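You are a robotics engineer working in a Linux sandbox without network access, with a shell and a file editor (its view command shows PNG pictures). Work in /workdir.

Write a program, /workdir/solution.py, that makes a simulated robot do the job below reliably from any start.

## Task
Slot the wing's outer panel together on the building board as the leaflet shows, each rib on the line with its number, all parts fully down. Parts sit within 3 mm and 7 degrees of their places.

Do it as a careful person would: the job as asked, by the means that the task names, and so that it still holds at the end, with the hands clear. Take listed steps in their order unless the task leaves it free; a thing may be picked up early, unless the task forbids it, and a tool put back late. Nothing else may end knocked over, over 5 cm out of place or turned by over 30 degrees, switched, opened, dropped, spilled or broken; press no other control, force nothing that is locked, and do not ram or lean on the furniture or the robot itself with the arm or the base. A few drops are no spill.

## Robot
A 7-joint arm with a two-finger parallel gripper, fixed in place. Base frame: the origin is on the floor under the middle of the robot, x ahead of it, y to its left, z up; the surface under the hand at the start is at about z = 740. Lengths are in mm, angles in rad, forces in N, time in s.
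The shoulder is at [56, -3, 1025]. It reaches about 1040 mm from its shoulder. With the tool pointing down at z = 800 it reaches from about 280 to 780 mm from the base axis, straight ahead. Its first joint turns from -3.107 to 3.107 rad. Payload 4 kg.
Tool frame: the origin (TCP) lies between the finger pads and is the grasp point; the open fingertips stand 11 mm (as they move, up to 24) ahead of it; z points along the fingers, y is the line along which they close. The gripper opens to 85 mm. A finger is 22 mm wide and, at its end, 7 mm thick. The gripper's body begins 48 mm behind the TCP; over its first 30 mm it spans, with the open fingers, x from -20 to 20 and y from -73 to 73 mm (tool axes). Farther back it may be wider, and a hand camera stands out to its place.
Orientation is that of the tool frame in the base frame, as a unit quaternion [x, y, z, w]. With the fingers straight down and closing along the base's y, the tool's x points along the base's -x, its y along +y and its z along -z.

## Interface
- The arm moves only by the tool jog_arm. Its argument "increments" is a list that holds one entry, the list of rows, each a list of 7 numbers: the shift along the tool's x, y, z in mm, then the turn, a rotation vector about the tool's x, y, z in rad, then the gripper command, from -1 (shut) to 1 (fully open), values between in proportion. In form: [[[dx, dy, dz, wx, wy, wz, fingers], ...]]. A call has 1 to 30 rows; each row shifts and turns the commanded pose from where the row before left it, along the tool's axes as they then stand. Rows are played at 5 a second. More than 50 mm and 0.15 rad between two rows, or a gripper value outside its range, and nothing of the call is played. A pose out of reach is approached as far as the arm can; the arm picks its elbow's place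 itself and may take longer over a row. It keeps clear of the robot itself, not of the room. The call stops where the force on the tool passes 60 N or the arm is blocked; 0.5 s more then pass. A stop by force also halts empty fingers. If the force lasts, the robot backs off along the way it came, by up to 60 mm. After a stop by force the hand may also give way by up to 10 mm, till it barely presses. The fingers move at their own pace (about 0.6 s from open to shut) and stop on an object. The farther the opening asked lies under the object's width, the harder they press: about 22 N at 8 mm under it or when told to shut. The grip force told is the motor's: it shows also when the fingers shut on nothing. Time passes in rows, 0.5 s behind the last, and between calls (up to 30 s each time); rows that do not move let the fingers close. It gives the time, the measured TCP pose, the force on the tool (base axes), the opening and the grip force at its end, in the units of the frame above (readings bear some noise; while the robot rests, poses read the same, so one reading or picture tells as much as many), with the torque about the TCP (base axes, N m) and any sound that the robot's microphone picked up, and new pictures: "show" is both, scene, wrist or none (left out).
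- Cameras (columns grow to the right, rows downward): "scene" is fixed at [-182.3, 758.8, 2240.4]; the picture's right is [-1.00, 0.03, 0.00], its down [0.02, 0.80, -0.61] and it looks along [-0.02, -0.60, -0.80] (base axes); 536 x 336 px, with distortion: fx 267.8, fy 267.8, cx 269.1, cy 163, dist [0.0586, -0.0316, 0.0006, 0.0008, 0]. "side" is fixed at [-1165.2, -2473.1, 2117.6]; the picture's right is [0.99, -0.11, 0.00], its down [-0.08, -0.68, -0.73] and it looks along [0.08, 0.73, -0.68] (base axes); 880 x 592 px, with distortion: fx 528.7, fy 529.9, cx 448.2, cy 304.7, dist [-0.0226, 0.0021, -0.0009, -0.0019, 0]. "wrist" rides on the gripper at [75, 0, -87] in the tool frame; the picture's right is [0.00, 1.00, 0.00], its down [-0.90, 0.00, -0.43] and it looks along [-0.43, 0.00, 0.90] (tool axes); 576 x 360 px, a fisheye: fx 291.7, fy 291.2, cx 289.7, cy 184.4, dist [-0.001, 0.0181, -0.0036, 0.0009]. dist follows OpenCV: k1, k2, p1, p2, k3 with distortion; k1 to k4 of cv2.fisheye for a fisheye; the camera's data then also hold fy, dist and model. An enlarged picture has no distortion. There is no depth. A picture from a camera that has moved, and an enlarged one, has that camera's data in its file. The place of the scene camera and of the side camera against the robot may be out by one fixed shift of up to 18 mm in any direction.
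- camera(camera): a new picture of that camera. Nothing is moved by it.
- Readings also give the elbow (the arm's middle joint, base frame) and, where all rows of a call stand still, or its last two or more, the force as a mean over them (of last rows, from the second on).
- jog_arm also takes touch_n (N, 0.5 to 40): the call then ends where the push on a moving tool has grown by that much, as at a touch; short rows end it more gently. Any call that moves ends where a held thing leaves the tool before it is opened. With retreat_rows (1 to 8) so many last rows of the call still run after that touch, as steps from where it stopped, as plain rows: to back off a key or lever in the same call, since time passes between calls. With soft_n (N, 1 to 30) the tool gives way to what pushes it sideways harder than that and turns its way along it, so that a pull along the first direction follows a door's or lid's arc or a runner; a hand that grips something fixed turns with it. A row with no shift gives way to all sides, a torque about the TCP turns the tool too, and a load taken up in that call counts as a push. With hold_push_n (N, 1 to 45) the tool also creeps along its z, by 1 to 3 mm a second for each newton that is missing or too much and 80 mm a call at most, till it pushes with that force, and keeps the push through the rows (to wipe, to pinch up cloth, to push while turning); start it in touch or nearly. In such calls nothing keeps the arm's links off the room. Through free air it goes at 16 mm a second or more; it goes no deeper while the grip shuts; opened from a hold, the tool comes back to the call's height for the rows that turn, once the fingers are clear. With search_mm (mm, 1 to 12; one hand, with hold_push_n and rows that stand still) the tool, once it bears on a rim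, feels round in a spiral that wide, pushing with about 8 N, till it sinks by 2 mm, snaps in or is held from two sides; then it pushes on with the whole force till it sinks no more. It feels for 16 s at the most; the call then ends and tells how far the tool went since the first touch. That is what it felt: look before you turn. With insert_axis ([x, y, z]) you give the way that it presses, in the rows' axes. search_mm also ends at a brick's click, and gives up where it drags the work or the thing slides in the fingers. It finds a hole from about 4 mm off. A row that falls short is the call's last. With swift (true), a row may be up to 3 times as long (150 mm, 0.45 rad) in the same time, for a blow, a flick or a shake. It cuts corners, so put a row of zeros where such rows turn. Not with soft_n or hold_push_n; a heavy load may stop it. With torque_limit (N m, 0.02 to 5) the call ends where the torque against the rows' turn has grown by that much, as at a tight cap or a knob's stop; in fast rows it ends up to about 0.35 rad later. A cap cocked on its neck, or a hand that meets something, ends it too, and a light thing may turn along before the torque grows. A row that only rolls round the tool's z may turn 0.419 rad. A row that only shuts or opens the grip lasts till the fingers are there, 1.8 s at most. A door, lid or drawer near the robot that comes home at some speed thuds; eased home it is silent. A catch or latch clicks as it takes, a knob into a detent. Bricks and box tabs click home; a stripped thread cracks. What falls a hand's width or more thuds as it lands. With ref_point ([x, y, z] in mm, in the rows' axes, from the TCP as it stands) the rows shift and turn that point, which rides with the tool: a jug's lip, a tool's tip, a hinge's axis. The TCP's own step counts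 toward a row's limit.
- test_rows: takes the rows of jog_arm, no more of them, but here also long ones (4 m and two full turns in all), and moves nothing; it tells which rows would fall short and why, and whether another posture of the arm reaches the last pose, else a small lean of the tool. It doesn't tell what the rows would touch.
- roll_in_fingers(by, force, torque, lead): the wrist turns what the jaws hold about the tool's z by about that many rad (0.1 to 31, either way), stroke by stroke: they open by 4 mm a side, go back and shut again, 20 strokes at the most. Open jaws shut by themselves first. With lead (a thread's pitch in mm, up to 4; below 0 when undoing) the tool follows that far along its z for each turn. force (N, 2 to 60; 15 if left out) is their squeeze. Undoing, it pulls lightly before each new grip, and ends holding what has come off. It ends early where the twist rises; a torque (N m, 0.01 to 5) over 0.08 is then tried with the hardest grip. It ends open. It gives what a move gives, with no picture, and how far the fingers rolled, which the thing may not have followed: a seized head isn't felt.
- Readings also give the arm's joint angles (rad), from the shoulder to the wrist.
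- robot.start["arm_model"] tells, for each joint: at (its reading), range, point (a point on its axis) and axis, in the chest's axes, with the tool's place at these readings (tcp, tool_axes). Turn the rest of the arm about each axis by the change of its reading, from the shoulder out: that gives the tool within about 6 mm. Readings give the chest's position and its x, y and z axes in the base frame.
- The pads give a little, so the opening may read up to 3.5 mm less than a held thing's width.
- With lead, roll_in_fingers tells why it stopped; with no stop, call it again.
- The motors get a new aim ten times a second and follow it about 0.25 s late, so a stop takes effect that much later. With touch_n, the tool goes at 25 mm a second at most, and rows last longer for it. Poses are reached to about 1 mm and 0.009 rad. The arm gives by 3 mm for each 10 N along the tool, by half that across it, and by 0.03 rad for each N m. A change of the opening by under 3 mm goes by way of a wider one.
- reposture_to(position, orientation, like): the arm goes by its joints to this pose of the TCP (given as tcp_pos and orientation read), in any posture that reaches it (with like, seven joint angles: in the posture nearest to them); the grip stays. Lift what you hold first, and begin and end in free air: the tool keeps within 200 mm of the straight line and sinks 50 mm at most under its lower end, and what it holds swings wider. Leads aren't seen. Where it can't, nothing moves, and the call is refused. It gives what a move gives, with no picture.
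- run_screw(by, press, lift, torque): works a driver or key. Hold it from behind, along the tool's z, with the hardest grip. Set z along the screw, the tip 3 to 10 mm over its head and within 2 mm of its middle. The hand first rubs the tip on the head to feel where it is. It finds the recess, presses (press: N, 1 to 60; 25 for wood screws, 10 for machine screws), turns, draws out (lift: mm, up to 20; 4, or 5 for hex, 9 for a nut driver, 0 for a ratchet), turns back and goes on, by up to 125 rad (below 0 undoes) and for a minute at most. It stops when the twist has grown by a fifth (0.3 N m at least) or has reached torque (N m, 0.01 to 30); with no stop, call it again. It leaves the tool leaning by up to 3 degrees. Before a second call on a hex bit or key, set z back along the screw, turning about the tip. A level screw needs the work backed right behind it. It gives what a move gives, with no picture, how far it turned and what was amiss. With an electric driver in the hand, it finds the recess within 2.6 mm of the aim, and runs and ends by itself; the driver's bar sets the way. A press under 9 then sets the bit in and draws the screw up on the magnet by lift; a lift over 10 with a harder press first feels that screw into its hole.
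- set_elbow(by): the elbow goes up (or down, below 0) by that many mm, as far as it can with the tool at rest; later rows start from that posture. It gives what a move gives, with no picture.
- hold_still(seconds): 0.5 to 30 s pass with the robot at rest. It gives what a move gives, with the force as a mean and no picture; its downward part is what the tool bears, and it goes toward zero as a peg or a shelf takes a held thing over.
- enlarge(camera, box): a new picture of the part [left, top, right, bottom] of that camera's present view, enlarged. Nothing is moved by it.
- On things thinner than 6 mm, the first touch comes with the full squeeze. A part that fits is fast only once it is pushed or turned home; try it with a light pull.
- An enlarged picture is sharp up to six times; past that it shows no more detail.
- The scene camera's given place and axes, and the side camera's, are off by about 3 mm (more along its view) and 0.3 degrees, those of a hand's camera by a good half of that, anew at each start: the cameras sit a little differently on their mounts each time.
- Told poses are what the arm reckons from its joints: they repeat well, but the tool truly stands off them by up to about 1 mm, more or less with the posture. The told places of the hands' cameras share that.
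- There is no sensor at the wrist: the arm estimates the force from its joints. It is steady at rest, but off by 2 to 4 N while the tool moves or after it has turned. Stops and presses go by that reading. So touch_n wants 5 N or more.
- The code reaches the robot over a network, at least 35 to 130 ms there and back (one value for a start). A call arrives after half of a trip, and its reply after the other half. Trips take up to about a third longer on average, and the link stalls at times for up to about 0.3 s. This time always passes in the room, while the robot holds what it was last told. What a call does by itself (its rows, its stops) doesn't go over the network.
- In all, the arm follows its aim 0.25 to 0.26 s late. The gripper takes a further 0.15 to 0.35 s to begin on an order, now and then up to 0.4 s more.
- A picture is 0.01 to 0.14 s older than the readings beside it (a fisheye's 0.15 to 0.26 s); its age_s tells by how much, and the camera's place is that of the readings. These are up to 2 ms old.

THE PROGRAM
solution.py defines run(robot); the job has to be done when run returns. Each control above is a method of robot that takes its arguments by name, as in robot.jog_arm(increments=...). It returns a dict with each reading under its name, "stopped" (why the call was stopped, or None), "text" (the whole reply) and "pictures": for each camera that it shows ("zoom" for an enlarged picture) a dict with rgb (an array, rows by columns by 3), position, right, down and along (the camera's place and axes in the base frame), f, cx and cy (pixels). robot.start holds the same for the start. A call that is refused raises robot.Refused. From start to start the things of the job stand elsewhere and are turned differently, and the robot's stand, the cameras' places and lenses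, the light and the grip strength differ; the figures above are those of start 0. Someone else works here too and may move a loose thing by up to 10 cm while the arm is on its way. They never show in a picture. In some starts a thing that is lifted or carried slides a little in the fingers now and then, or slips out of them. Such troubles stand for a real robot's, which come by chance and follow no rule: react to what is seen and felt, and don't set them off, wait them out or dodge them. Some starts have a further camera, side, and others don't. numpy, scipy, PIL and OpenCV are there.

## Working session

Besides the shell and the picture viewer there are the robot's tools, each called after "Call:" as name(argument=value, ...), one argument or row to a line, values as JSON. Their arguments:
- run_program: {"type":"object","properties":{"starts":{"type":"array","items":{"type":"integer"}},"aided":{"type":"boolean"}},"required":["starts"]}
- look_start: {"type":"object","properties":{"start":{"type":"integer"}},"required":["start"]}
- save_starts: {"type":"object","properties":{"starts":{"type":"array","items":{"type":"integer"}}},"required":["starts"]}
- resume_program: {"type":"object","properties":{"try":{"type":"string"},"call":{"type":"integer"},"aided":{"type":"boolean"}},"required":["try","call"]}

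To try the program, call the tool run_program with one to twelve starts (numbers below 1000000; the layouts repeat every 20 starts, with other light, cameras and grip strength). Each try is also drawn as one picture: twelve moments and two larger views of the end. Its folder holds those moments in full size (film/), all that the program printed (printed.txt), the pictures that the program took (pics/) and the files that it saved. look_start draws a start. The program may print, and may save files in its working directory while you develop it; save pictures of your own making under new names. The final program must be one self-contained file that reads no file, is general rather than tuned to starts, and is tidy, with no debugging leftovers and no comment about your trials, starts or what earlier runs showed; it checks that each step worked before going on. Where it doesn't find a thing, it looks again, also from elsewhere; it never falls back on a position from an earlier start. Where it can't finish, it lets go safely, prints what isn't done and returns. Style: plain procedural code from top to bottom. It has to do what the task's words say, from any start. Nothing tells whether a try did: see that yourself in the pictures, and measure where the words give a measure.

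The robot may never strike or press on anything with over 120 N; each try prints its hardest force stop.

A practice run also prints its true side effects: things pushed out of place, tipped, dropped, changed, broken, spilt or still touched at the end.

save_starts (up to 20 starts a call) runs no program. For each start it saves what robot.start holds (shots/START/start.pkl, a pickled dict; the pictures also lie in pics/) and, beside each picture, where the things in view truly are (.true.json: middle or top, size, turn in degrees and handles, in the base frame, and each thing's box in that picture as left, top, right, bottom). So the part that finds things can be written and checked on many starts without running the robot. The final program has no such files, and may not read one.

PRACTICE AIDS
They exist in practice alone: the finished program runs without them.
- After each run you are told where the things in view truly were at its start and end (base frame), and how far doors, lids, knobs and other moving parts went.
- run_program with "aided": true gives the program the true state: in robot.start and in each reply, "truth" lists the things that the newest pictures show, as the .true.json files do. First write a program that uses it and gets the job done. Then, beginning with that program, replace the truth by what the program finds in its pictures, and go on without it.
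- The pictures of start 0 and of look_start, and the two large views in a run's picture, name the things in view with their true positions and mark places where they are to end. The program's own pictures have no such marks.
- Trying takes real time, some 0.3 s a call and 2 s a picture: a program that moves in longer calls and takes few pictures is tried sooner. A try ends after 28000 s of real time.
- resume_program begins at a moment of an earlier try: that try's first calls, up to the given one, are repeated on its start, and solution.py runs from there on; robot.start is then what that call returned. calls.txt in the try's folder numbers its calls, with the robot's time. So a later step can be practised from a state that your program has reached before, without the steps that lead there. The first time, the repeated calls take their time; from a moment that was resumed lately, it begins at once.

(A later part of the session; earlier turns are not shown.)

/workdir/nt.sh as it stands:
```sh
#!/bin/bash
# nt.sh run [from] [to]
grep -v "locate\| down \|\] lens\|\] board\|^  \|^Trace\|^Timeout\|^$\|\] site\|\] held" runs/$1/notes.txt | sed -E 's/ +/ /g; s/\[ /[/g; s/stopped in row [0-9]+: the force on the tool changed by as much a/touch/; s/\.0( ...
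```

Call:
run_program(
  starts=[200,201,202,203,204,205,206,207,208,209,210,211],
)

```text
start 200: the program ran to its end; ended at 730 s after 468 calls; force stops 0; side effects: none; picture: runs/033_start200/film.png
truly, at the start (base frame, mm): main spar middle [301.0, 111.0, 761.0], turned -90.0 degrees; thin spar cap middle [323.0, 111.0, 754.0], turned -90.0 degrees; leading edge middle [346.0, 111.0, 758.0], turned -90.0 degrees; rear spar middle [370.0, 111.0, 758.0], turned -90.0 degrees; trailing edge middle [398.0, 112.0, 757.0], turned -90.0 degrees; top spar middle [425.0, 112.0, 755.0], turned -90.0 degrees; wing rib middle [535.0, -215.0, 761.0], turned -79.0 degrees; wing rib middle [536.0, -244.0, 761.0], turned -79.0 degrees; wing rib middle [549.0, -270.0, 761.0], turned -79.0 degrees; wing rib middle [549.0, -298.0, 761.0], turned -79.0 degrees; wing rib middle [550.0, -326.0, 761.0], turned -79.0 degrees; wing rib middle [563.0, -352.0, 761.0], turned -79.0 degrees; wing rib middle [564.0, -381.0, 761.0], turned -79.0 degrees; wing rib middle [574.0, -407.0, 761.0], turned -79.0 degrees; wing rib middle [572.0, -436.0, 761.0], turned -79.0 degrees; wing rib middle [582.0, -463.0, 761.0], turned -79.0 degrees
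truly, at the end (base frame, mm): main spar middle [509.0, 74.0, 764.0], turned -90.0 degrees; thin spar cap middle [570.0, 74.0, 774.0], turned -90.0 degrees; leading edge middle [467.0, 74.0, 761.0], turned -88.0 degrees; rear spar middle [571.0, 74.0, 761.0], turned -90.0 degrees; trailing edge middle [628.0, 75.0, 760.0], turned -95.0 degrees; top spar middle [508.0, 74.0, 781.0], turned -90.0 degrees; wing rib middle [545.0, 134.0, 769.0], turned -90.0 degrees; wing rib middle [541.0, -26.0, 769.0], turned -90.0 degrees; wing rib middle [548.0, 254.0, 769.0], turned -90.0 degrees; wing rib middle [543.0, 54.0, 769.0], turned -90.0 degrees; wing rib middle [539.0, -106.0, 769.0], turned -90.0 degrees; wing rib middle [546.0, 174.0, 769.0], turned -90.0 degrees; wing rib middle [542.0, 14.0, 769.0], turned -90.0 degrees; wing rib middle [547.0, 214.0, 769.0], turned -90.0 degrees; wing rib middle [540.0, -66.0, 769.0], turned -90.0 degrees; wing rib middle [544.0, 94.0, 769.0], turned -90.0 degrees
All parts are in place.

start 201: the program ran to its end; ended at 1025 s after 586 calls; force stops 0; side effects: none; picture: runs/033_start201/film.png
truly, at the start (base frame, mm): main spar middle [232.0, 386.0, 761.0], turned -43.0 degrees; thin spar cap middle [247.0, 402.0, 754.0], turned -43.0 degrees; leading edge middle [263.0, 419.0, 758.0], turned -43.0 degrees; rear spar middle [279.0, 436.0, 758.0], turned -43.0 degrees; trailing edge middle [298.0, 457.0, 757.0], turned -43.0 degrees; top spar middle [317.0, 476.0, 755.0], turned -43.0 degrees; wing rib middle [622.0, 384.0, 761.0], turned -53.0 degrees; wing rib middle [636.0, 359.0, 761.0], turned -53.0 degrees; wing rib middle [659.0, 342.0, 761.0], turned -53.0 degrees; wing rib middle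 [672.0, 316.0, 761.0], turned -53.0 degrees; wing rib middle [685.0, 291.0, 761.0], turned -53.0 degrees; wing rib middle [708.0, 274.0, 761.0], turned -53.0 degrees; wing rib middle [722.0, 249.0, 761.0], turned -53.0 degrees; wing rib middle [743.0, 230.0, 761.0], turned -53.0 degrees; wing rib middle [754.0, 203.0, 761.0], turned -53.0 degrees; wing rib middle [774.0, 183.0, 761.0], turned -53.0 degrees
truly, at the end (base frame, mm): main spar middle [378.0, 553.0, 764.0], turned -45.0 degrees; thin spar cap middle [422.0, 597.0, 774.0], turned -45.0 degrees; leading edge middle [349.0, 523.0, 761.0], turned -43.0 degrees; rear spar middle [422.0, 597.0, 761.0], turned -45.0 degrees; trailing edge middle [463.0, 637.0, 760.0], turned -50.0 degrees; top spar middle [378.0, 553.0, 781.0], turned -45.0 degrees; wing rib middle [361.0, 622.0, 769.0], turned -45.0 degrees; wing rib middle [472.0, 505.0, 769.0], turned -45.0 degrees; wing rib middle [279.0, 709.0, 769.0], turned -45.0 degrees; wing rib middle [416.0, 564.0, 769.0], turned -45.0 degrees; wing rib middle [527.0, 447.0, 769.0], turned -45.0 degrees; wing rib middle [334.0, 651.0, 769.0], turned -45.0 degrees; wing rib middle [444.0, 535.0, 769.0], turned -45.0 degrees; wing rib middle [306.0, 680.0, 769.0], turned -45.0 degrees; wing rib middle [499.0, 476.0, 769.0], turned -45.0 degrees; wing rib middle [389.0, 593.0, 769.0], turned -45.0 degrees
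All parts are in place.

start 202: the program ran to its end; ended at 677 s after 446 calls; force stops 0; side effects: none; picture: runs/033_start202/film.png
truly, at the start (base frame, mm): main spar middle [289.0, 195.0, 761.0], turned -91.0 degrees; thin spar cap middle [311.0, 195.0, 754.0], turned -91.0 degrees; leading edge middle [334.0, 195.0, 758.0], turned -91.0 degrees; rear spar middle [358.0, 194.0, 758.0], turned -91.0 degrees; trailing edge middle [386.0, 193.0, 757.0], turned -91.0 degrees; top spar middle [413.0, 193.0, 755.0], turned -91.0 degrees; wing rib middle [507.0, -104.0, 761.0], turned -80.0 degrees; wing rib middle [507.0, -133.0, 761.0], turned -80.0 degrees; wing rib middle [520.0, -159.0, 761.0], turned -80.0 degrees; wing rib middle [519.0, -187.0, 761.0], turned -80.0 degrees; wing rib middle [519.0, -216.0, 761.0], turned -80.0 degrees; wing rib middle [531.0, -242.0, 761.0], turned -80.0 degrees; wing rib middle [532.0, -270.0, 761.0], turned -80.0 degrees; wing rib middle [542.0, -297.0, 761.0], turned -80.0 degrees; wing rib middle [539.0, -326.0, 761.0], turned -80.0 degrees; wing rib middle [548.0, -353.0, 761.0], turned -80.0 degrees
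truly, at the end (base frame, mm): main spar middle [509.0, 174.0, 764.0], turned -90.0 degrees; thin spar cap middle [571.0, 175.0, 774.0], turned -90.0 degrees; leading edge middle [467.0, 175.0, 761.0], turned -88.0 degrees; rear spar middle [571.0, 174.0, 761.0], turned -90.0 degrees; trailing edge middle [628.0, 175.0, 760.0], turned -95.0 degrees; top spar middle [510.0, 175.0, 781.0], turned -90.0 degrees; wing rib middle [546.0, 234.0, 769.0], turned -90.0 degrees; wing rib middle [542.0, 74.0, 769.0], turned -90.0 degrees; wing rib middle [549.0, 354.0, 769.0], turned -90.0 degrees; wing rib middle [544.0, 154.0, 769.0], turned -90.0 degrees; wing rib middle [540.0, -6.0, 769.0], turned -90.0 degrees; wing rib middle [547.0, 274.0, 769.0], turned -90.0 degrees; wing rib middle [543.0, 114.0, 769.0], turned -90.0 degrees; wing rib middle [548.0, 314.0, 769.0], turned -90.0 degrees; wing rib middle [541.0, 34.0, 769.0], turned -90.0 degrees; wing rib middle [545.0, 194.0, 769.0], turned -90.0 degrees
All parts are in place.

start 203: the program ran to its end; ended at 681 s after 433 calls; force stops 0; side effects: none; picture: runs/033_start203/film.png
truly, at the start (base frame, mm): main spar middle [43.0, 438.0, 761.0], turned -43.0 degrees; thin spar cap middle [58.0, 454.0, 754.0], turned -43.0 degrees; leading edge middle [74.0, 471.0, 758.0], turned -43.0 degrees; rear spar middle [90.0, 489.0, 758.0], turned -43.0 degrees; trailing edge middle [109.0, 509.0, 757.0], turned -43.0 degrees; top spar middle [127.0, 529.0, 755.0], turned -43.0 degrees; wing rib middle [405.0, 455.0, 761.0], turned -55.0 degrees; wing rib middle [418.0, 429.0, 761.0], turned -55.0 degrees; wing rib middle [440.0, 411.0, 761.0], turned -55.0 degrees; wing rib middle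 [452.0, 385.0, 761.0], turned -55.0 degrees; wing rib middle [464.0, 359.0, 761.0], turned -55.0 degrees; wing rib middle [486.0, 341.0, 761.0], turned -55.0 degrees; wing rib middle [499.0, 315.0, 761.0], turned -55.0 degrees; wing rib middle [520.0, 296.0, 761.0], turned -55.0 degrees; wing rib middle [529.0, 268.0, 761.0], turned -55.0 degrees; wing rib middle [549.0, 248.0, 761.0], turned -55.0 degrees
truly, at the end (base frame, mm): main spar middle [201.0, 589.0, 764.0], turned -45.0 degrees; thin spar cap middle [245.0, 632.0, 774.0], turned -45.0 degrees; leading edge middle [172.0, 559.0, 761.0], turned -43.0 degrees; rear spar middle [245.0, 633.0, 761.0], turned -45.0 degrees; trailing edge middle [285.0, 672.0, 760.0], turned -50.0 degrees; top spar middle [201.0, 589.0, 781.0], turned -45.0 degrees; wing rib middle [184.0, 658.0, 769.0], turned -45.0 degrees; wing rib middle [294.0, 541.0, 769.0], turned -45.0 degrees; wing rib middle [102.0, 745.0, 769.0], turned -45.0 degrees; wing rib middle [240.0, 599.0, 769.0], turned -45.0 degrees; wing rib middle [349.0, 483.0, 769.0], turned -45.0 degrees; wing rib middle [157.0, 687.0, 769.0], turned -45.0 degrees; wing rib middle [267.0, 570.0, 769.0], turned -45.0 degrees; wing rib middle [129.0, 716.0, 769.0], turned -45.0 degrees; wing rib middle [322.0, 512.0, 769.0], turned -45.0 degrees; wing rib middle [212.0, 629.0, 769.0], turned -45.0 degrees
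All parts are in place.

start 204: the program ran to its end; ended at 675 s after 433 calls; force stops 0; side effects: none; picture: runs/033_start204/film.png
truly, at the start (base frame, mm): main spar middle [169.0, 326.0, 761.0], turned -45.0 degrees; thin spar cap middle [185.0, 341.0, 754.0], turned -45.0 degrees; leading edge middle [201.0, 357.0, 758.0], turned -45.0 degrees; rear spar middle [218.0, 375.0, 758.0], turned -45.0 degrees; trailing edge middle [237.0, 394.0, 757.0], turned -45.0 degrees; top spar middle [257.0, 414.0, 755.0], turned -45.0 degrees; wing rib middle [511.0, 299.0, 761.0], turned -43.0 degrees; wing rib middle [528.0, 277.0, 761.0], turned -43.0 degrees; wing rib middle [554.0, 263.0, 761.0], turned -43.0 degrees; wing rib middle [571.0, 240.0, 761.0], turned -43.0 degrees; wing rib middle [589.0, 218.0, 761.0], turned -43.0 degrees; wing rib middle [614.0, 205.0, 761.0], turned -43.0 degrees; wing rib middle [632.0, 183.0, 761.0], turned -43.0 degrees; wing rib middle [656.0, 168.0, 761.0], turned -43.0 degrees; wing rib middle [672.0, 143.0, 761.0], turned -43.0 degrees; wing rib middle [695.0, 127.0, 761.0], turned -43.0 degrees
truly, at the end (base frame, mm): main spar middle [307.0, 483.0, 764.0], turned -45.0 degrees; thin spar cap middle [351.0, 527.0, 774.0], turned -45.0 degrees; leading edge middle [278.0, 453.0, 761.0], turned -43.0 degrees; rear spar middle [351.0, 527.0, 761.0], turned -45.0 degrees; trailing edge middle [391.0, 567.0, 760.0], turned -50.0 degrees; top spar middle [307.0, 483.0, 781.0], turned -45.0 degrees; wing rib middle [291.0, 551.0, 769.0], turned -45.0 degrees; wing rib middle [401.0, 435.0, 769.0], turned -45.0 degrees; wing rib middle [208.0, 638.0, 769.0], turned -45.0 degrees; wing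 rib middle [346.0, 493.0, 769.0], turned -45.0 degrees; wing rib middle [456.0, 377.0, 769.0], turned -45.0 degrees; wing rib middle [263.0, 580.0, 769.0], turned -45.0 degrees; wing rib middle [373.0, 464.0, 769.0], turned -45.0 degrees; wing rib middle [235.0, 609.0, 769.0], turned -45.0 degrees; wing rib middle [428.0, 406.0, 769.0], turned -45.0 degrees; wing rib middle [318.0, 522.0, 769.0], turned -45.0 degrees
All parts are in place.

start 205: the program ran to its end; ended at 676 s after 428 calls; force stops 0; side effects: none; picture: runs/033_start205/film.png
truly, at the start (base frame, mm): main spar middle [112.0, 435.0, 761.0], turned -45.0 degrees; thin spar cap middle [128.0, 450.0, 754.0], turned -45.0 degrees; leading edge middle [144.0, 466.0, 758.0], turned -45.0 degrees; rear spar middle [161.0, 483.0, 758.0], turned -45.0 degrees; trailing edge middle [181.0, 503.0, 757.0], turned -45.0 degrees; top spar middle [200.0, 522.0, 755.0], turned -45.0 degrees; wing rib middle [500.0, 458.0, 761.0], turned -59.0 degrees; wing rib middle [511.0, 431.0, 761.0], turned -59.0 degrees; wing rib middle [532.0, 411.0, 761.0], turned -59.0 degrees; wing rib middle [542.0, 385.0, 761.0], turned -59.0 degrees; wing rib middle [552.0, 358.0, 761.0], turned -59.0 degrees; wing rib middle [574.0, 338.0, 761.0], turned -59.0 degrees; wing rib middle [584.0, 312.0, 761.0], turned -59.0 degrees; wing rib middle [603.0, 291.0, 761.0], turned -59.0 degrees; wing rib middle [611.0, 263.0, 761.0], turned -59.0 degrees; wing rib middle [630.0, 241.0, 761.0], turned -59.0 degrees
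truly, at the end (base frame, mm): main spar middle [272.0, 589.0, 764.0], turned -45.0 degrees; thin spar cap middle [316.0, 632.0, 774.0], turned -45.0 degrees; leading edge middle [243.0, 559.0, 761.0], turned -43.0 degrees; rear spar middle [316.0, 633.0, 761.0], turned -45.0 degrees; trailing edge middle [357.0, 672.0, 760.0], turned -50.0 degrees; top spar middle [272.0, 589.0, 781.0], turned -45.0 degrees; wing rib middle [256.0, 657.0, 769.0], turned -45.0 degrees; wing rib middle [366.0, 541.0, 769.0], turned -45.0 degrees; wing rib middle [174.0, 745.0, 769.0], turned -45.0 degrees; wing rib middle [311.0, 599.0, 769.0], turned -45.0 degrees; wing rib middle [421.0, 483.0, 769.0], turned -45.0 degrees; wing rib middle [229.0, 686.0, 769.0], turned -45.0 degrees; wing rib middle [338.0, 570.0, 769.0], turned -45.0 degrees; wing rib middle [201.0, 715.0, 769.0], turned -45.0 degrees; wing rib middle [394.0, 512.0, 769.0], turned -45.0 degrees; wing rib middle [283.0, 628.0, 769.0], turned -45.0 degrees
All parts are in place.

start 206: the program ran to its end; ended at 857 s after 498 calls; force stops 0; side effects: none; picture: runs/033_start206/film.png
truly, at the start (base frame, mm): main spar middle [77.0, 412.0, 761.0], turned -44.0 degrees; thin spar cap middle [92.0, 428.0, 754.0], turned -44.0 degrees; leading edge middle [108.0, 444.0, 758.0], turned -44.0 degrees; rear spar middle [125.0, 462.0, 758.0], turned -44.0 degrees; trailing edge middle [144.0, 482.0, 757.0], turned -44.0 degrees; top spar middle [163.0, 501.0, 755.0], turned -44.0 degrees; wing rib middle [459.0, 427.0, 761.0], turned -49.0 degrees; wing rib middle [474.0, 403.0, 761.0], turned -49.0 degrees; wing rib middle [498.0, 387.0, 761.0], turned -49.0 degrees; wing rib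 middle [512.0, 362.0, 761.0], turned -49.0 degrees; wing rib middle [527.0, 338.0, 761.0], turned -49.0 degrees; wing rib middle [551.0, 321.0, 761.0], turned -49.0 degrees; wing rib middle [566.0, 297.0, 761.0], turned -49.0 degrees; wing rib middle [588.0, 280.0, 761.0], turned -49.0 degrees; wing rib middle [601.0, 253.0, 761.0], turned -49.0 degrees; wing rib middle [622.0, 235.0, 761.0], turned -49.0 degrees
truly, at the end (base frame, mm): main spar middle [237.0, 554.0, 764.0], turned -45.0 degrees; thin spar cap middle [281.0, 598.0, 774.0], turned -45.0 degrees; leading edge middle [207.0, 524.0, 761.0], turned -43.0 degrees; rear spar middle [281.0, 598.0, 761.0], turned -45.0 degrees; trailing edge middle [321.0, 638.0, 760.0], turned -50.0 degrees; top spar middle [237.0, 554.0, 781.0], turned -45.0 degrees; wing rib middle [221.0, 622.0, 769.0], turned -45.0 degrees; wing rib middle [331.0, 506.0, 769.0], turned -45.0 degrees; wing rib middle [138.0, 710.0, 769.0], turned -45.0 degrees; wing rib middle [275.0, 564.0, 769.0], turned -45.0 degrees; wing rib middle [385.0, 448.0, 769.0], turned -45.0 degrees; wing rib middle [193.0, 652.0, 769.0], turned -45.0 degrees; wing rib middle [303.0, 535.0, 769.0], turned -45.0 degrees; wing rib middle [166.0, 681.0, 769.0], turned -45.0 degrees; wing rib middle [358.0, 477.0, 769.0], turned -45.0 degrees; wing rib middle [248.0, 593.0, 769.0], turned -45.0 degrees
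All parts are in place.

start 207: the program ran to its end; ended at 694 s after 445 calls; force stops 0; side effects: none; picture: runs/033_start207/film.png
truly, at the start (base frame, mm): main spar middle [228.0, 405.0, 761.0], turned -46.0 degrees; thin spar cap middle [243.0, 420.0, 754.0], turned -46.0 degrees; leading edge middle [260.0, 436.0, 758.0], turned -46.0 degrees; rear spar middle [277.0, 453.0, 758.0], turned -46.0 degrees; trailing edge middle [297.0, 473.0, 757.0], turned -46.0 degrees; top spar middle [316.0, 492.0, 755.0], turned -46.0 degrees; wing rib middle [570.0, 409.0, 761.0], turned -39.0 degrees; wing rib middle [589.0, 388.0, 761.0], turned -39.0 degrees; wing rib middle [616.0, 377.0, 761.0], turned -39.0 degrees; wing rib middle [634.0, 355.0, 761.0], turned -39.0 degrees; wing rib middle [653.0, 334.0, 761.0], turned -39.0 degrees; wing rib middle [680.0, 322.0, 761.0], turned -39.0 degrees; wing rib middle [699.0, 301.0, 761.0], turned -39.0 degrees; wing rib middle [724.0, 288.0, 761.0], turned -39.0 degrees; wing rib middle [741.0, 264.0, 761.0], turned -39.0 degrees; wing rib middle [766.0, 250.0, 761.0], turned -39.0 degrees
truly, at the end (base frame, mm): main spar middle [378.0, 553.0, 764.0], turned -45.0 degrees; thin spar cap middle [422.0, 597.0, 774.0], turned -45.0 degrees; leading edge middle [348.0, 524.0, 761.0], turned -43.0 degrees; rear spar middle [422.0, 597.0, 761.0], turned -45.0 degrees; trailing edge middle [462.0, 637.0, 760.0], turned -50.0 degrees; top spar middle [377.0, 554.0, 781.0], turned -45.0 degrees; wing rib middle [361.0, 622.0, 769.0], turned -45.0 degrees; wing rib middle [471.0, 505.0, 769.0], turned -45.0 degrees; wing rib middle [279.0, 709.0, 769.0], turned -45.0 degrees; wing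 rib middle [416.0, 564.0, 769.0], turned -45.0 degrees; wing rib middle [527.0, 447.0, 769.0], turned -45.0 degrees; wing rib middle [334.0, 651.0, 769.0], turned -45.0 degrees; wing rib middle [444.0, 534.0, 769.0], turned -45.0 degrees; wing rib middle [306.0, 680.0, 769.0], turned -45.0 degrees; wing rib middle [499.0, 476.0, 769.0], turned -45.0 degrees; wing rib middle [389.0, 593.0, 769.0], turned -45.0 degrees
All parts are in place.

start 208: the program ran to its end; ended at 788 s after 503 calls; force stops 0; side effects: none; picture: runs/033_start208/film.png
truly, at the start (base frame, mm): main spar middle [253.0, 454.0, 761.0], turned -44.0 degrees; thin spar cap middle [269.0, 470.0, 754.0], turned -44.0 degrees; leading edge middle [285.0, 486.0, 758.0], turned -44.0 degrees; rear spar middle [302.0, 503.0, 758.0], turned -44.0 degrees; trailing edge middle [321.0, 523.0, 757.0], turned -44.0 degrees; top spar middle [340.0, 543.0, 755.0], turned -44.0 degrees; wing rib middle [609.0, 445.0, 761.0], turned -53.0 degrees; wing rib middle [622.0, 419.0, 761.0], turned -53.0 degrees; wing rib middle [645.0, 402.0, 761.0], turned -53.0 degrees; wing rib middle [658.0, 376.0, 761.0], turned -53.0 degrees; wing rib middle [671.0, 351.0, 761.0], turned -53.0 degrees; wing rib middle [694.0, 333.0, 761.0], turned -53.0 degrees; wing rib middle [707.0, 308.0, 761.0], turned -53.0 degrees; wing rib middle [728.0, 289.0, 761.0], turned -53.0 degrees; wing rib middle [739.0, 262.0, 761.0], turned -53.0 degrees; wing rib middle [759.0, 242.0, 761.0], turned -53.0 degrees
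truly, at the end (base frame, mm): main spar middle [379.0, 624.0, 764.0], turned -45.0 degrees; thin spar cap middle [422.0, 667.0, 774.0], turned -45.0 degrees; leading edge middle [348.0, 595.0, 761.0], turned -43.0 degrees; rear spar middle [422.0, 668.0, 761.0], turned -45.0 degrees; trailing edge middle [463.0, 707.0, 760.0], turned -50.0 degrees; top spar middle [378.0, 623.0, 781.0], turned -45.0 degrees; wing rib middle [362.0, 692.0, 769.0], turned -45.0 degrees; wing rib middle [472.0, 576.0, 769.0], turned -45.0 degrees; wing rib middle [279.0, 779.0, 769.0], turned -45.0 degrees; wing rib middle [417.0, 634.0, 769.0], turned -45.0 degrees; wing rib middle [527.0, 517.0, 769.0], turned -45.0 degrees; wing rib middle [334.0, 721.0, 769.0], turned -45.0 degrees; wing rib middle [444.0, 605.0, 769.0], turned -45.0 degrees; wing rib middle [307.0, 750.0, 769.0], turned -45.0 degrees; wing rib middle [499.0, 547.0, 769.0], turned -45.0 degrees; wing rib middle [389.0, 663.0, 769.0], turned -45.0 degrees
All parts are in place.

start 209: the program ran to its end; ended at 645 s after 423 calls; force stops 0; side effects: none; picture: runs/033_start209/film.png
truly, at the start (base frame, mm): main spar middle [159.0, 407.0, 761.0], turned -45.0 degrees; thin spar cap middle [175.0, 422.0, 754.0], turned -45.0 degrees; leading edge middle [191.0, 438.0, 758.0], turned -45.0 degrees; rear spar middle [208.0, 455.0, 758.0], turned -45.0 degrees; trailing edge middle [228.0, 475.0, 757.0], turned -45.0 degrees; top spar middle [247.0, 494.0, 755.0], turned -45.0 degrees; wing rib middle [545.0, 392.0, 761.0], turned -42.0 degrees; wing rib middle [563.0, 370.0, 761.0], turned -42.0 degrees; wing rib middle [589.0, 357.0, 761.0], turned -42.0 degrees; wing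 rib middle [606.0, 334.0, 761.0], turned -42.0 degrees; wing rib middle [624.0, 313.0, 761.0], turned -42.0 degrees; wing rib middle [650.0, 300.0, 761.0], turned -42.0 degrees; wing rib middle [668.0, 278.0, 761.0], turned -42.0 degrees; wing rib middle [693.0, 263.0, 761.0], turned -42.0 degrees; wing rib middle [708.0, 239.0, 761.0], turned -42.0 degrees; wing rib middle [732.0, 223.0, 761.0], turned -42.0 degrees
truly, at the end (base frame, mm): main spar middle [308.0, 553.0, 764.0], turned -45.0 degrees; thin spar cap middle [351.0, 597.0, 774.0], turned -45.0 degrees; leading edge middle [278.0, 524.0, 761.0], turned -43.0 degrees; rear spar middle [352.0, 597.0, 761.0], turned -45.0 degrees; trailing edge middle [392.0, 637.0, 760.0], turned -50.0 degrees; top spar middle [307.0, 553.0, 781.0], turned -45.0 degrees; wing rib middle [292.0, 621.0, 769.0], turned -45.0 degrees; wing rib middle [402.0, 505.0, 769.0], turned -45.0 degrees; wing rib middle [209.0, 709.0, 769.0], turned -45.0 degrees; wing rib middle [346.0, 563.0, 769.0], turned -45.0 degrees; wing rib middle [456.0, 447.0, 769.0], turned -45.0 degrees; wing rib middle [264.0, 651.0, 769.0], turned -45.0 degrees; wing rib middle [374.0, 534.0, 769.0], turned -45.0 degrees; wing rib middle [237.0, 680.0, 769.0], turned -45.0 degrees; wing rib middle [429.0, 476.0, 769.0], turned -45.0 degrees; wing rib middle [319.0, 592.0, 769.0], turned -45.0 degrees
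All parts are in place.

start 210: the program ran to its end; ended at 1273 s after 668 calls; force stops 0; side effects: wp top is still touched; picture: runs/033_start210/film.png
truly, at the start (base frame, mm): main spar middle [113.0, 436.0, 761.0], turned -43.0 degrees; thin spar cap middle [129.0, 452.0, 754.0], turned -43.0 degrees; leading edge middle [144.0, 469.0, 758.0], turned -43.0 degrees; rear spar middle [161.0, 486.0, 758.0], turned -43.0 degrees; trailing edge middle [180.0, 507.0, 757.0], turned -43.0 degrees; top spar middle [198.0, 526.0, 755.0], turned -43.0 degrees; wing rib middle [485.0, 468.0, 761.0], turned -50.0 degrees; wing rib middle [499.0, 443.0, 761.0], turned -50.0 degrees; wing rib middle [523.0, 427.0, 761.0], turned -50.0 degrees; wing rib middle [537.0, 402.0, 761.0], turned -50.0 degrees; wing rib middle [551.0, 377.0, 761.0], turned -50.0 degrees; wing rib middle [575.0, 361.0, 761.0], turned -50.0 degrees; wing rib middle [590.0, 336.0, 761.0], turned -50.0 degrees; wing rib middle [612.0, 318.0, 761.0], turned -50.0 degrees; wing rib middle [624.0, 292.0, 761.0], turned -50.0 degrees; wing rib middle [645.0, 273.0, 761.0], turned -50.0 degrees
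truly, at the end (base frame, mm): main spar middle [273.0, 589.0, 764.0], turned -45.0 degrees; thin spar cap middle [136.0, 459.0, 754.0], turned -42.0 degrees; leading edge middle [242.0, 559.0, 761.0], turned -43.0 degrees; rear spar middle [317.0, 633.0, 761.0], turned -45.0 degrees; trailing edge middle [357.0, 672.0, 760.0], turned -50.0 degrees; top spar middle [273.0, 589.0, 781.0], turned -45.0 degrees; wing rib middle [257.0, 657.0, 769.0], turned -45.0 degrees; wing rib middle [367.0, 541.0, 769.0], turned -45.0 degrees; wing rib middle [174.0, 745.0, 769.0], turned -45.0 degrees; wing rib middle [311.0, 599.0, 769.0], turned -45.0 degrees; wing rib middle [422.0, 483.0, 769.0], turned -45.0 degrees; wing rib middle [229.0, 687.0, 769.0], turned -45.0 degrees; wing rib middle [339.0, 570.0, 769.0], turned -45.0 degrees; wing rib middle [201.0, 716.0, 769.0], turned -45.0 degrees; wing rib middle [394.0, 512.0, 769.0], turned -45.0 degrees; wing rib middle [284.0, 628.0, 769.0], turned -45.0 degrees

start 211: the program ran to its end; ended at 699 s after 440 calls; force stops 0; side effects: none; picture: runs/033_start211/film.png
truly, at the start (base frame, mm): main spar middle [192.0, 422.0, 761.0], turned -44.0 degrees; thin spar cap middle [208.0, 438.0, 754.0], turned -44.0 degrees; leading edge middle [223.0, 454.0, 758.0], turned -44.0 degrees; rear spar middle [240.0, 472.0, 758.0], turned -44.0 degrees; trailing edge middle [259.0, 492.0, 757.0], turned -44.0 degrees; top spar middle [278.0, 512.0, 755.0], turned -44.0 degrees; wing rib middle [565.0, 406.0, 761.0], turned -43.0 degrees; wing rib middle [583.0, 383.0, 761.0], turned -43.0 degrees; wing rib middle [609.0, 370.0, 761.0], turned -43.0 degrees; wing rib middle [625.0, 347.0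, 761.0], turned -43.0 degrees; wing rib middle [643.0, 324.0, 761.0], turned -43.0 degrees; wing rib middle [668.0, 311.0, 761.0], turned -43.0 degrees; wing rib middle [686.0, 288.0, 761.0], turned -43.0 degrees; wing rib middle [710.0, 273.0, 761.0], turned -43.0 degrees; wing rib middle [725.0, 248.0, 761.0], turned -43.0 degrees; wing rib middle [748.0, 232.0, 761.0], turned -43.0 degrees
truly, at the end (base frame, mm): main spar middle [343.0, 588.0, 764.0], turned -45.0 degrees; thin spar cap middle [386.0, 633.0, 774.0], turned -45.0 degrees; leading edge middle [313.0, 559.0, 761.0], turned -43.0 degrees; rear spar middle [387.0, 632.0, 761.0], turned -45.0 degrees; trailing edge middle [427.0, 672.0, 760.0], turned -50.0 degrees; top spar middle [343.0, 589.0, 781.0], turned -45.0 degrees; wing rib middle [326.0, 657.0, 769.0], turned -45.0 degrees; wing rib middle [437.0, 541.0, 769.0], turned -45.0 degrees; wing rib middle [244.0, 744.0, 769.0], turned -45.0 degrees; wing rib middle [381.0, 599.0, 769.0], turned -45.0 degrees; wing rib middle [492.0, 483.0, 769.0], turned -45.0 degrees; wing rib middle [299.0, 686.0, 769.0], turned -45.0 degrees; wing rib middle [409.0, 570.0, 769.0], turned -45.0 degrees; wing rib middle [271.0, 715.0, 769.0], turned -45.0 degrees; wing rib middle [464.0, 512.0, 769.0], turned -45.0 degrees; wing rib middle [354.0, 628.0, 769.0], turned -45.0 degrees
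All parts are in place.
```

```bash
cd /workdir && python3 dr.py 033 | sed 's/short//g' | cut -c1-600; ./nt.sh 033_start210 2>/dev/null | tail -90 | cut -c1-220
```

```text
== 033_start200 All parts are in place.
   [58]rib 10: seat-2.45
   [67]servo: seat-3.59
   [74]thin spar cap: END[81]
== 033_start201 All parts are in place.
   [19]rear spar: L lost [24]S(z760 p-0 r-1 a0.73) G(0.6 place x0 z7 sk0.3) seat-1.31
   [48]rib 5: L lost [52]S(z760 p0 r0 a0) ? hunt0.57 [56]S(z766 p0 r-35 a0.83) G(-0.7 stand_up x30 z11 sk1.1) [56]missed6.1 [60]S(z756 p-0 r91 a0.68) G(-0.1 lay_out x105 z7 sk-1.6) [64]S(z756 p-0 r91 a0.67) G(18.1 stand_up x30 z14 sk-1.6) [64]missed34.9 G(-0.1 lay_out x100 z7 sk-1.6) laid2.53 -0.0 1.57 [69]S(z746 p-0 r91 a0.75)
   [70]thin spar cap: [71]flipped2.9 put1.63 [75]S(z768 p-0 r-0 a0.85) G(-0.7 place x25 z8 sk0.0) seat-0.83
   [84]rib 8: seat-2.04
   [106]thin spar cap: END[113]
== 033_start202 All parts are in place.
   [27]leading edge: seat-3.04
   [78]thin spar cap: END[85]
== 033_start203 All parts are in place.
   [23]leading edge: seat-3.29
   [74]thin spar cap: END[81]
== 033_start204 All parts are in place.
   [49]rib 7: L seat2.59
   [52]rib 8: lost G(-0.4 place x25 z8 sk0.0) seat-0.23
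   [75]thin spar cap: END[82]
== 033_start205 All parts are in place.
   [74]thin spar cap: END[81]
== 033_start206 All parts are in place.
   [55]rib 9: L lost [59]S(z760 p0 r0 a0) ? hunt0.93 [63]S(z756 p0 r90 a0.73) G(-0.3 stand_up x25 z14 sk-1.6) [64]flipped2.9 put-0.59 G(-0.8 place x25 z8 sk0.0) seat-0.01
   [68]rib 10: L lost [72]S(z757 p-3 r-35 a0.4) ? hunt0.64 [76]S(z752 p-0 r38 a0.78) G(-0.5 place x30 z19 sk-0.1) seat-0.16
   [92]thin spar cap: END[99]
== 033_start207 All parts are in place.
   [55]rib 9: seat-2.04
   [74]thin spar cap: END[81]
== 033_start208 All parts are in place.
   [27]trailing edge: seat2.24 seat0.21 [34]S(z759 p-0 r0 a0.88)
   [78]thin spar cap: END[85]
== 033_start209 All parts are in place.
   [74]thin spar cap: END[81]
== 033_start210 
   [19]rear spar: [19]missed9.5
   [23]trailing edge: put1.69 [28]S(z758 p-0 r0 a0.68)
   [30]trailing edge: seat2.42 seat-1.33
   [35]leading edge: seat2.12 seat2.31
   [40]trailing edge: [40]missed27.9 [45]S(z756 p-0 r1 a0.85)
   [46]top spar: put0.62 [51]S(z756 p-0 r1 a0.84)
   [52]top spar: [58]S(z760 p-0 r-1 a0.77) G(2.3 place x0 z-2 sk0.0) seat1.49
   [65]rib 2: seat-2.07
   [89]rib 10: ? follow0.46
   [92]rib 10: hunt0.55 [95]S(z758 p0 r8 a0.75) G(0.2 place x25 z8 sk-0.1) seat0.52
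   [98]brace: seat-2.75
   [104]servo: seat-1.81
   [107]top spar: [113]S(z780 p-0 r6 a0.83) G(-0.1 place x0 z-2 sk-0.1) seat1.39 [119]S(z780 p-0 r7 a0.79) G(-0.3 place x0 z-2 sk-0.1) seat1.61 [125]S(z780 p-0 r12 a0.79) G(-0.4 place x0 z-2 sk-0.1) limit END[125]
== 033_start211 All parts are in place.
   [61]brace: seat-2.92
   [74]thin spar cap: END[81]
[46] put back 0.62
[48] check trailing edge [-0. 3.3 2.6 5.6 -2.2 8. ] 1.01 0.86 474.5
[51] study trailing edge [71.8 101.5 71.2 60. 97.9]
[51] studied [184.6 515.4 756.5 -42.3 -0.2 0.9] 0.84 482.9
[52] see top spar [-0.9 3.6 -0. 2.9 0.1 5.5] 0.87 0.83 514.6
[52] grasp [0.1 0.3 -1.9] place [0. -0.1 -2.2 -0. ] 28.15
[53] seated trailing edge 0.62
[55] check trailing edge [1.5 2.3 -0.2 4.5 -3.6 -0.3] 0.74 0.75 551.0
[58] study trailing edge [69.7 74. 47.4 47.1 73.5]
[58] studied [357.4 672.9 760. -50.1 -0.1 -0.6] 0.77 559.6
[58] grasp [0.7 0.2 -2.3] place [0. 0. -2.1 0. ] 28.03
[59] seated trailing edge 1.49
[61] check trailing edge [0.9 2.1 -0.2 5.9 -1.9 -0.2] 0.75 0.77 616.8
[62] see rib 1 [-0.5 0.2 -0.2 -2.7 0. -0. ] 0.68 0.86 620.7
[62] grasp [0.1 -0.6 -0.1] place [25. 0. 8. 0.] 9
[63] seated rib 1 -0.04
[64] check rib 1 [0.6 -0.9 -0. -4.9 -5.4 -2.2] 0.59 0.76 644.9
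[65] see rib 2 [0.1 0.1 -0.4 -4.7 -0.2 0.9] 0.68 0.89 650.4
[65] grasp [0.8 -0.7 0.3] place [25. 0. 8. 0.] 9
[66] seated rib 2 -2.07
[67] check rib 2 [0.8 -0.3 -0.3 19.1 -5. 0.8] 0.55 0.75 676.5
[68] see rib 3 [-0.1 -0.4 -0.4 -3.8 -0.1 0.2] 0.71 0.86 681.5
[68] grasp [0.3 -0.5 -0.1] place [25. 0. 8. 0.] 9
[69] seated rib 3 0.06
[70] check rib 3 [0.6 -0.9 -0. -7.4 -6.7 -0.3] 0.59 0.86 705.5
[71] see rib 4 [0.2 0.1 -0.5 -2.7 -0.1 0.6] 0.7 0.85 709.4
[71] grasp [-0.4 -0. 0.5] place [25. 0. 8. 0.] 9
[72] seated rib 4 0.31
[73] check rib 4 [1.2 -1. -0. 1.4 -0.1 -1.1] 0.56 0.91 732.5
[74] see rib 5 [0.2 -0.1 -0.4 -3.8 -0.1 0.9] 0.72 0.87 737.4
[74] grasp [0.1 0.1 -0.5] place [25. 0. 8. 0.] 9
[75] seated rib 5 -0.15
[76] check rib 5 [1.7 -0.5 0.9 10.5 -6.2 0.1] 0.54 0.86 763.0
[77] see rib 6 [-0.5 -0.7 -0.5 -2.8 -0.1 1.7] 0.67 0.85 767.1
[77] grasp [0.3 0.1 0.1] place [25. 0. 8. 0.] 9
[78] seated rib 6 0.21
[79] check rib 6 [0.8 -0.5 -0.1 9. -3.8 -0.6] 0.5 0.86 791.3
[80] see rib 7 [0.4 -1.2 -0.6 -4.5 -0.2 3.3] 0.69 0.84 795.4
[80] grasp [0.3 0.5 -1. ] place [25. 0. 8. 0.] 9
[81] seated rib 7 0.45
[82] check rib 7 [0.4 -1.2 -0.1 -1.8 -8.8 2.6] 0.53 0.81 820.2
[83] see rib 8 [-0.4 -1.7 -0.4 -2.7 0.1 2.2] 0.69 0.8 823.4
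[83] grasp [-0.2 0.3 0.4] place [25. 0. 8. 0.] 9
[84] seated rib 8 0.31
[85] check rib 8 [1.1 -1.2 -0.1 -1.7 1.3 1.5] 0.49 0.86 847.4
[86] see rib 9 [0.6 -1.4 -0.4 -2.9 -0.1 3.5] 0.68 0.87 851.4
[86] grasp [0.2 0.6 -0.6] place [25. 0. 8. 0.] 9
[87] seated rib 9 0.04
[88] check rib 9 [0.6 -1. -0.1 -3. -4.7 6.9] 0.53 0.88 875.2
[89] see rib 10 [-0.3 -3.6 -0.1 5.9 -0.1 24.5] 0.44 0.45 878.4
[89] TROUBLE rib 10 not there 878.4 [501.5, 402.4, 849.3] 0.0
[89] TRUTH []
[92] see rib 10 [-0. -2.4 -0. 0.7 0. 59.6] 0.39 0.32 888.5
[92] hunt rib 10 [556.8 372.6 765.3 40.1 1.3 7.7] 0.55
[95] study rib 10 [26.1 67.2 26.4 22.5 40.4 44.4 21.4 23.8 37.9]
[95] studied [556. 372.2 757.9 39.8 0. 8.4] 0.75 898.7
[95] grasp [-0.6 -0.3 -0.2] place [25. -1. 8. -0.1] 13.2
[96] seated rib 10 0.52
[97] check rib 10 [1. -1.1 -0.2 -3.5 -0.9 1.8] 0.51 0.87 933.9
[98] see brace [0.1 -0.7 -1.3 -0.7 -1. 0.4] 0.74 0.96 938.4
[98] grasp [-0.5 -0.2 -2.2] place [-20. 0. 7. 0.] 9
[99] seated brace -2.75
[100] check brace [0.5 0.3 0.3 2.3 2.8 2.5] 0.82 0.96 973.7
[101] see servo tray [0.5 0.5 -1.1 0.6 0.6 0.3] 1.12 0.86 980.5
[101] grasp [-0. 0.1 0.2] place [0. 0. -4. 0.] 44
[102] seated servo tray 0.24
[103] check servo tray [0. 0.7 0.1 4.7 3.3 -1.4] 1.1 0.95 1005.1
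[104] see servo [0.7 0.1 -0. -4.8 0. -3. ] 0.6 0.7 1011.3
[104] grasp [-0.3 -0.6 0.4] place [0. 0. 17.5 0. ] 18
[105] seated servo -1.81
[106] check servo [-0.4 0. -0.5 -15.4 -2.8 -3.7] 0.71 0.7 1036.3
[107] see top spar [0.4 0.2 -0.1 2. -0.1 0.1] 0.7 0.86 1040.6
[107] grasp [-0.3 -0. 0.1] place [0. 0. -2. 0.] 12
[108] seated top spar 0.9
[110] check top spar [1.2 1. 2. 3.6 -1.6 2.8] 0.92 0.63 1077.7
[113] study top spar [91.2 94.8]
[113] studied [274.3 589.2 780.1 -44.8 -0.2 5.5] 0.83 1089.0
[113] grasp [0.4 0.5 0.1] place [0. -0.5 -2.3 -0.1] 12.55
[114] seated top spar 1.39
[116] check top spar [1.5 1.8 2.2 5. -1.1 0.1] 0.93 0.61 1150.2
[119] study top spar [93.1 93.2]
[119] studied [272.9 591.6 780.3 -45. -0.1 6.6] 0.79 1161.9
[119] grasp [-0. 0.2 0.3] place [0. -0.6 -2.3 -0.1] 12.65
[120] seated top spar 1.61
[122] check top spar [-0.8 1.7 1.9 4.4 -0.5 1.1] 0.94 0.6 1223.2
[125] study top spar [93.1 96. ]
[125] studied [276. 588.9 780.3 -44.9 -0.1 12. ] 0.79 1234.5
[125] grasp [0.6 0.6 0.4] place [0. -0.6 -2.3 -0.1] 12.62
[125] limit
[125] cpu 292.38
```

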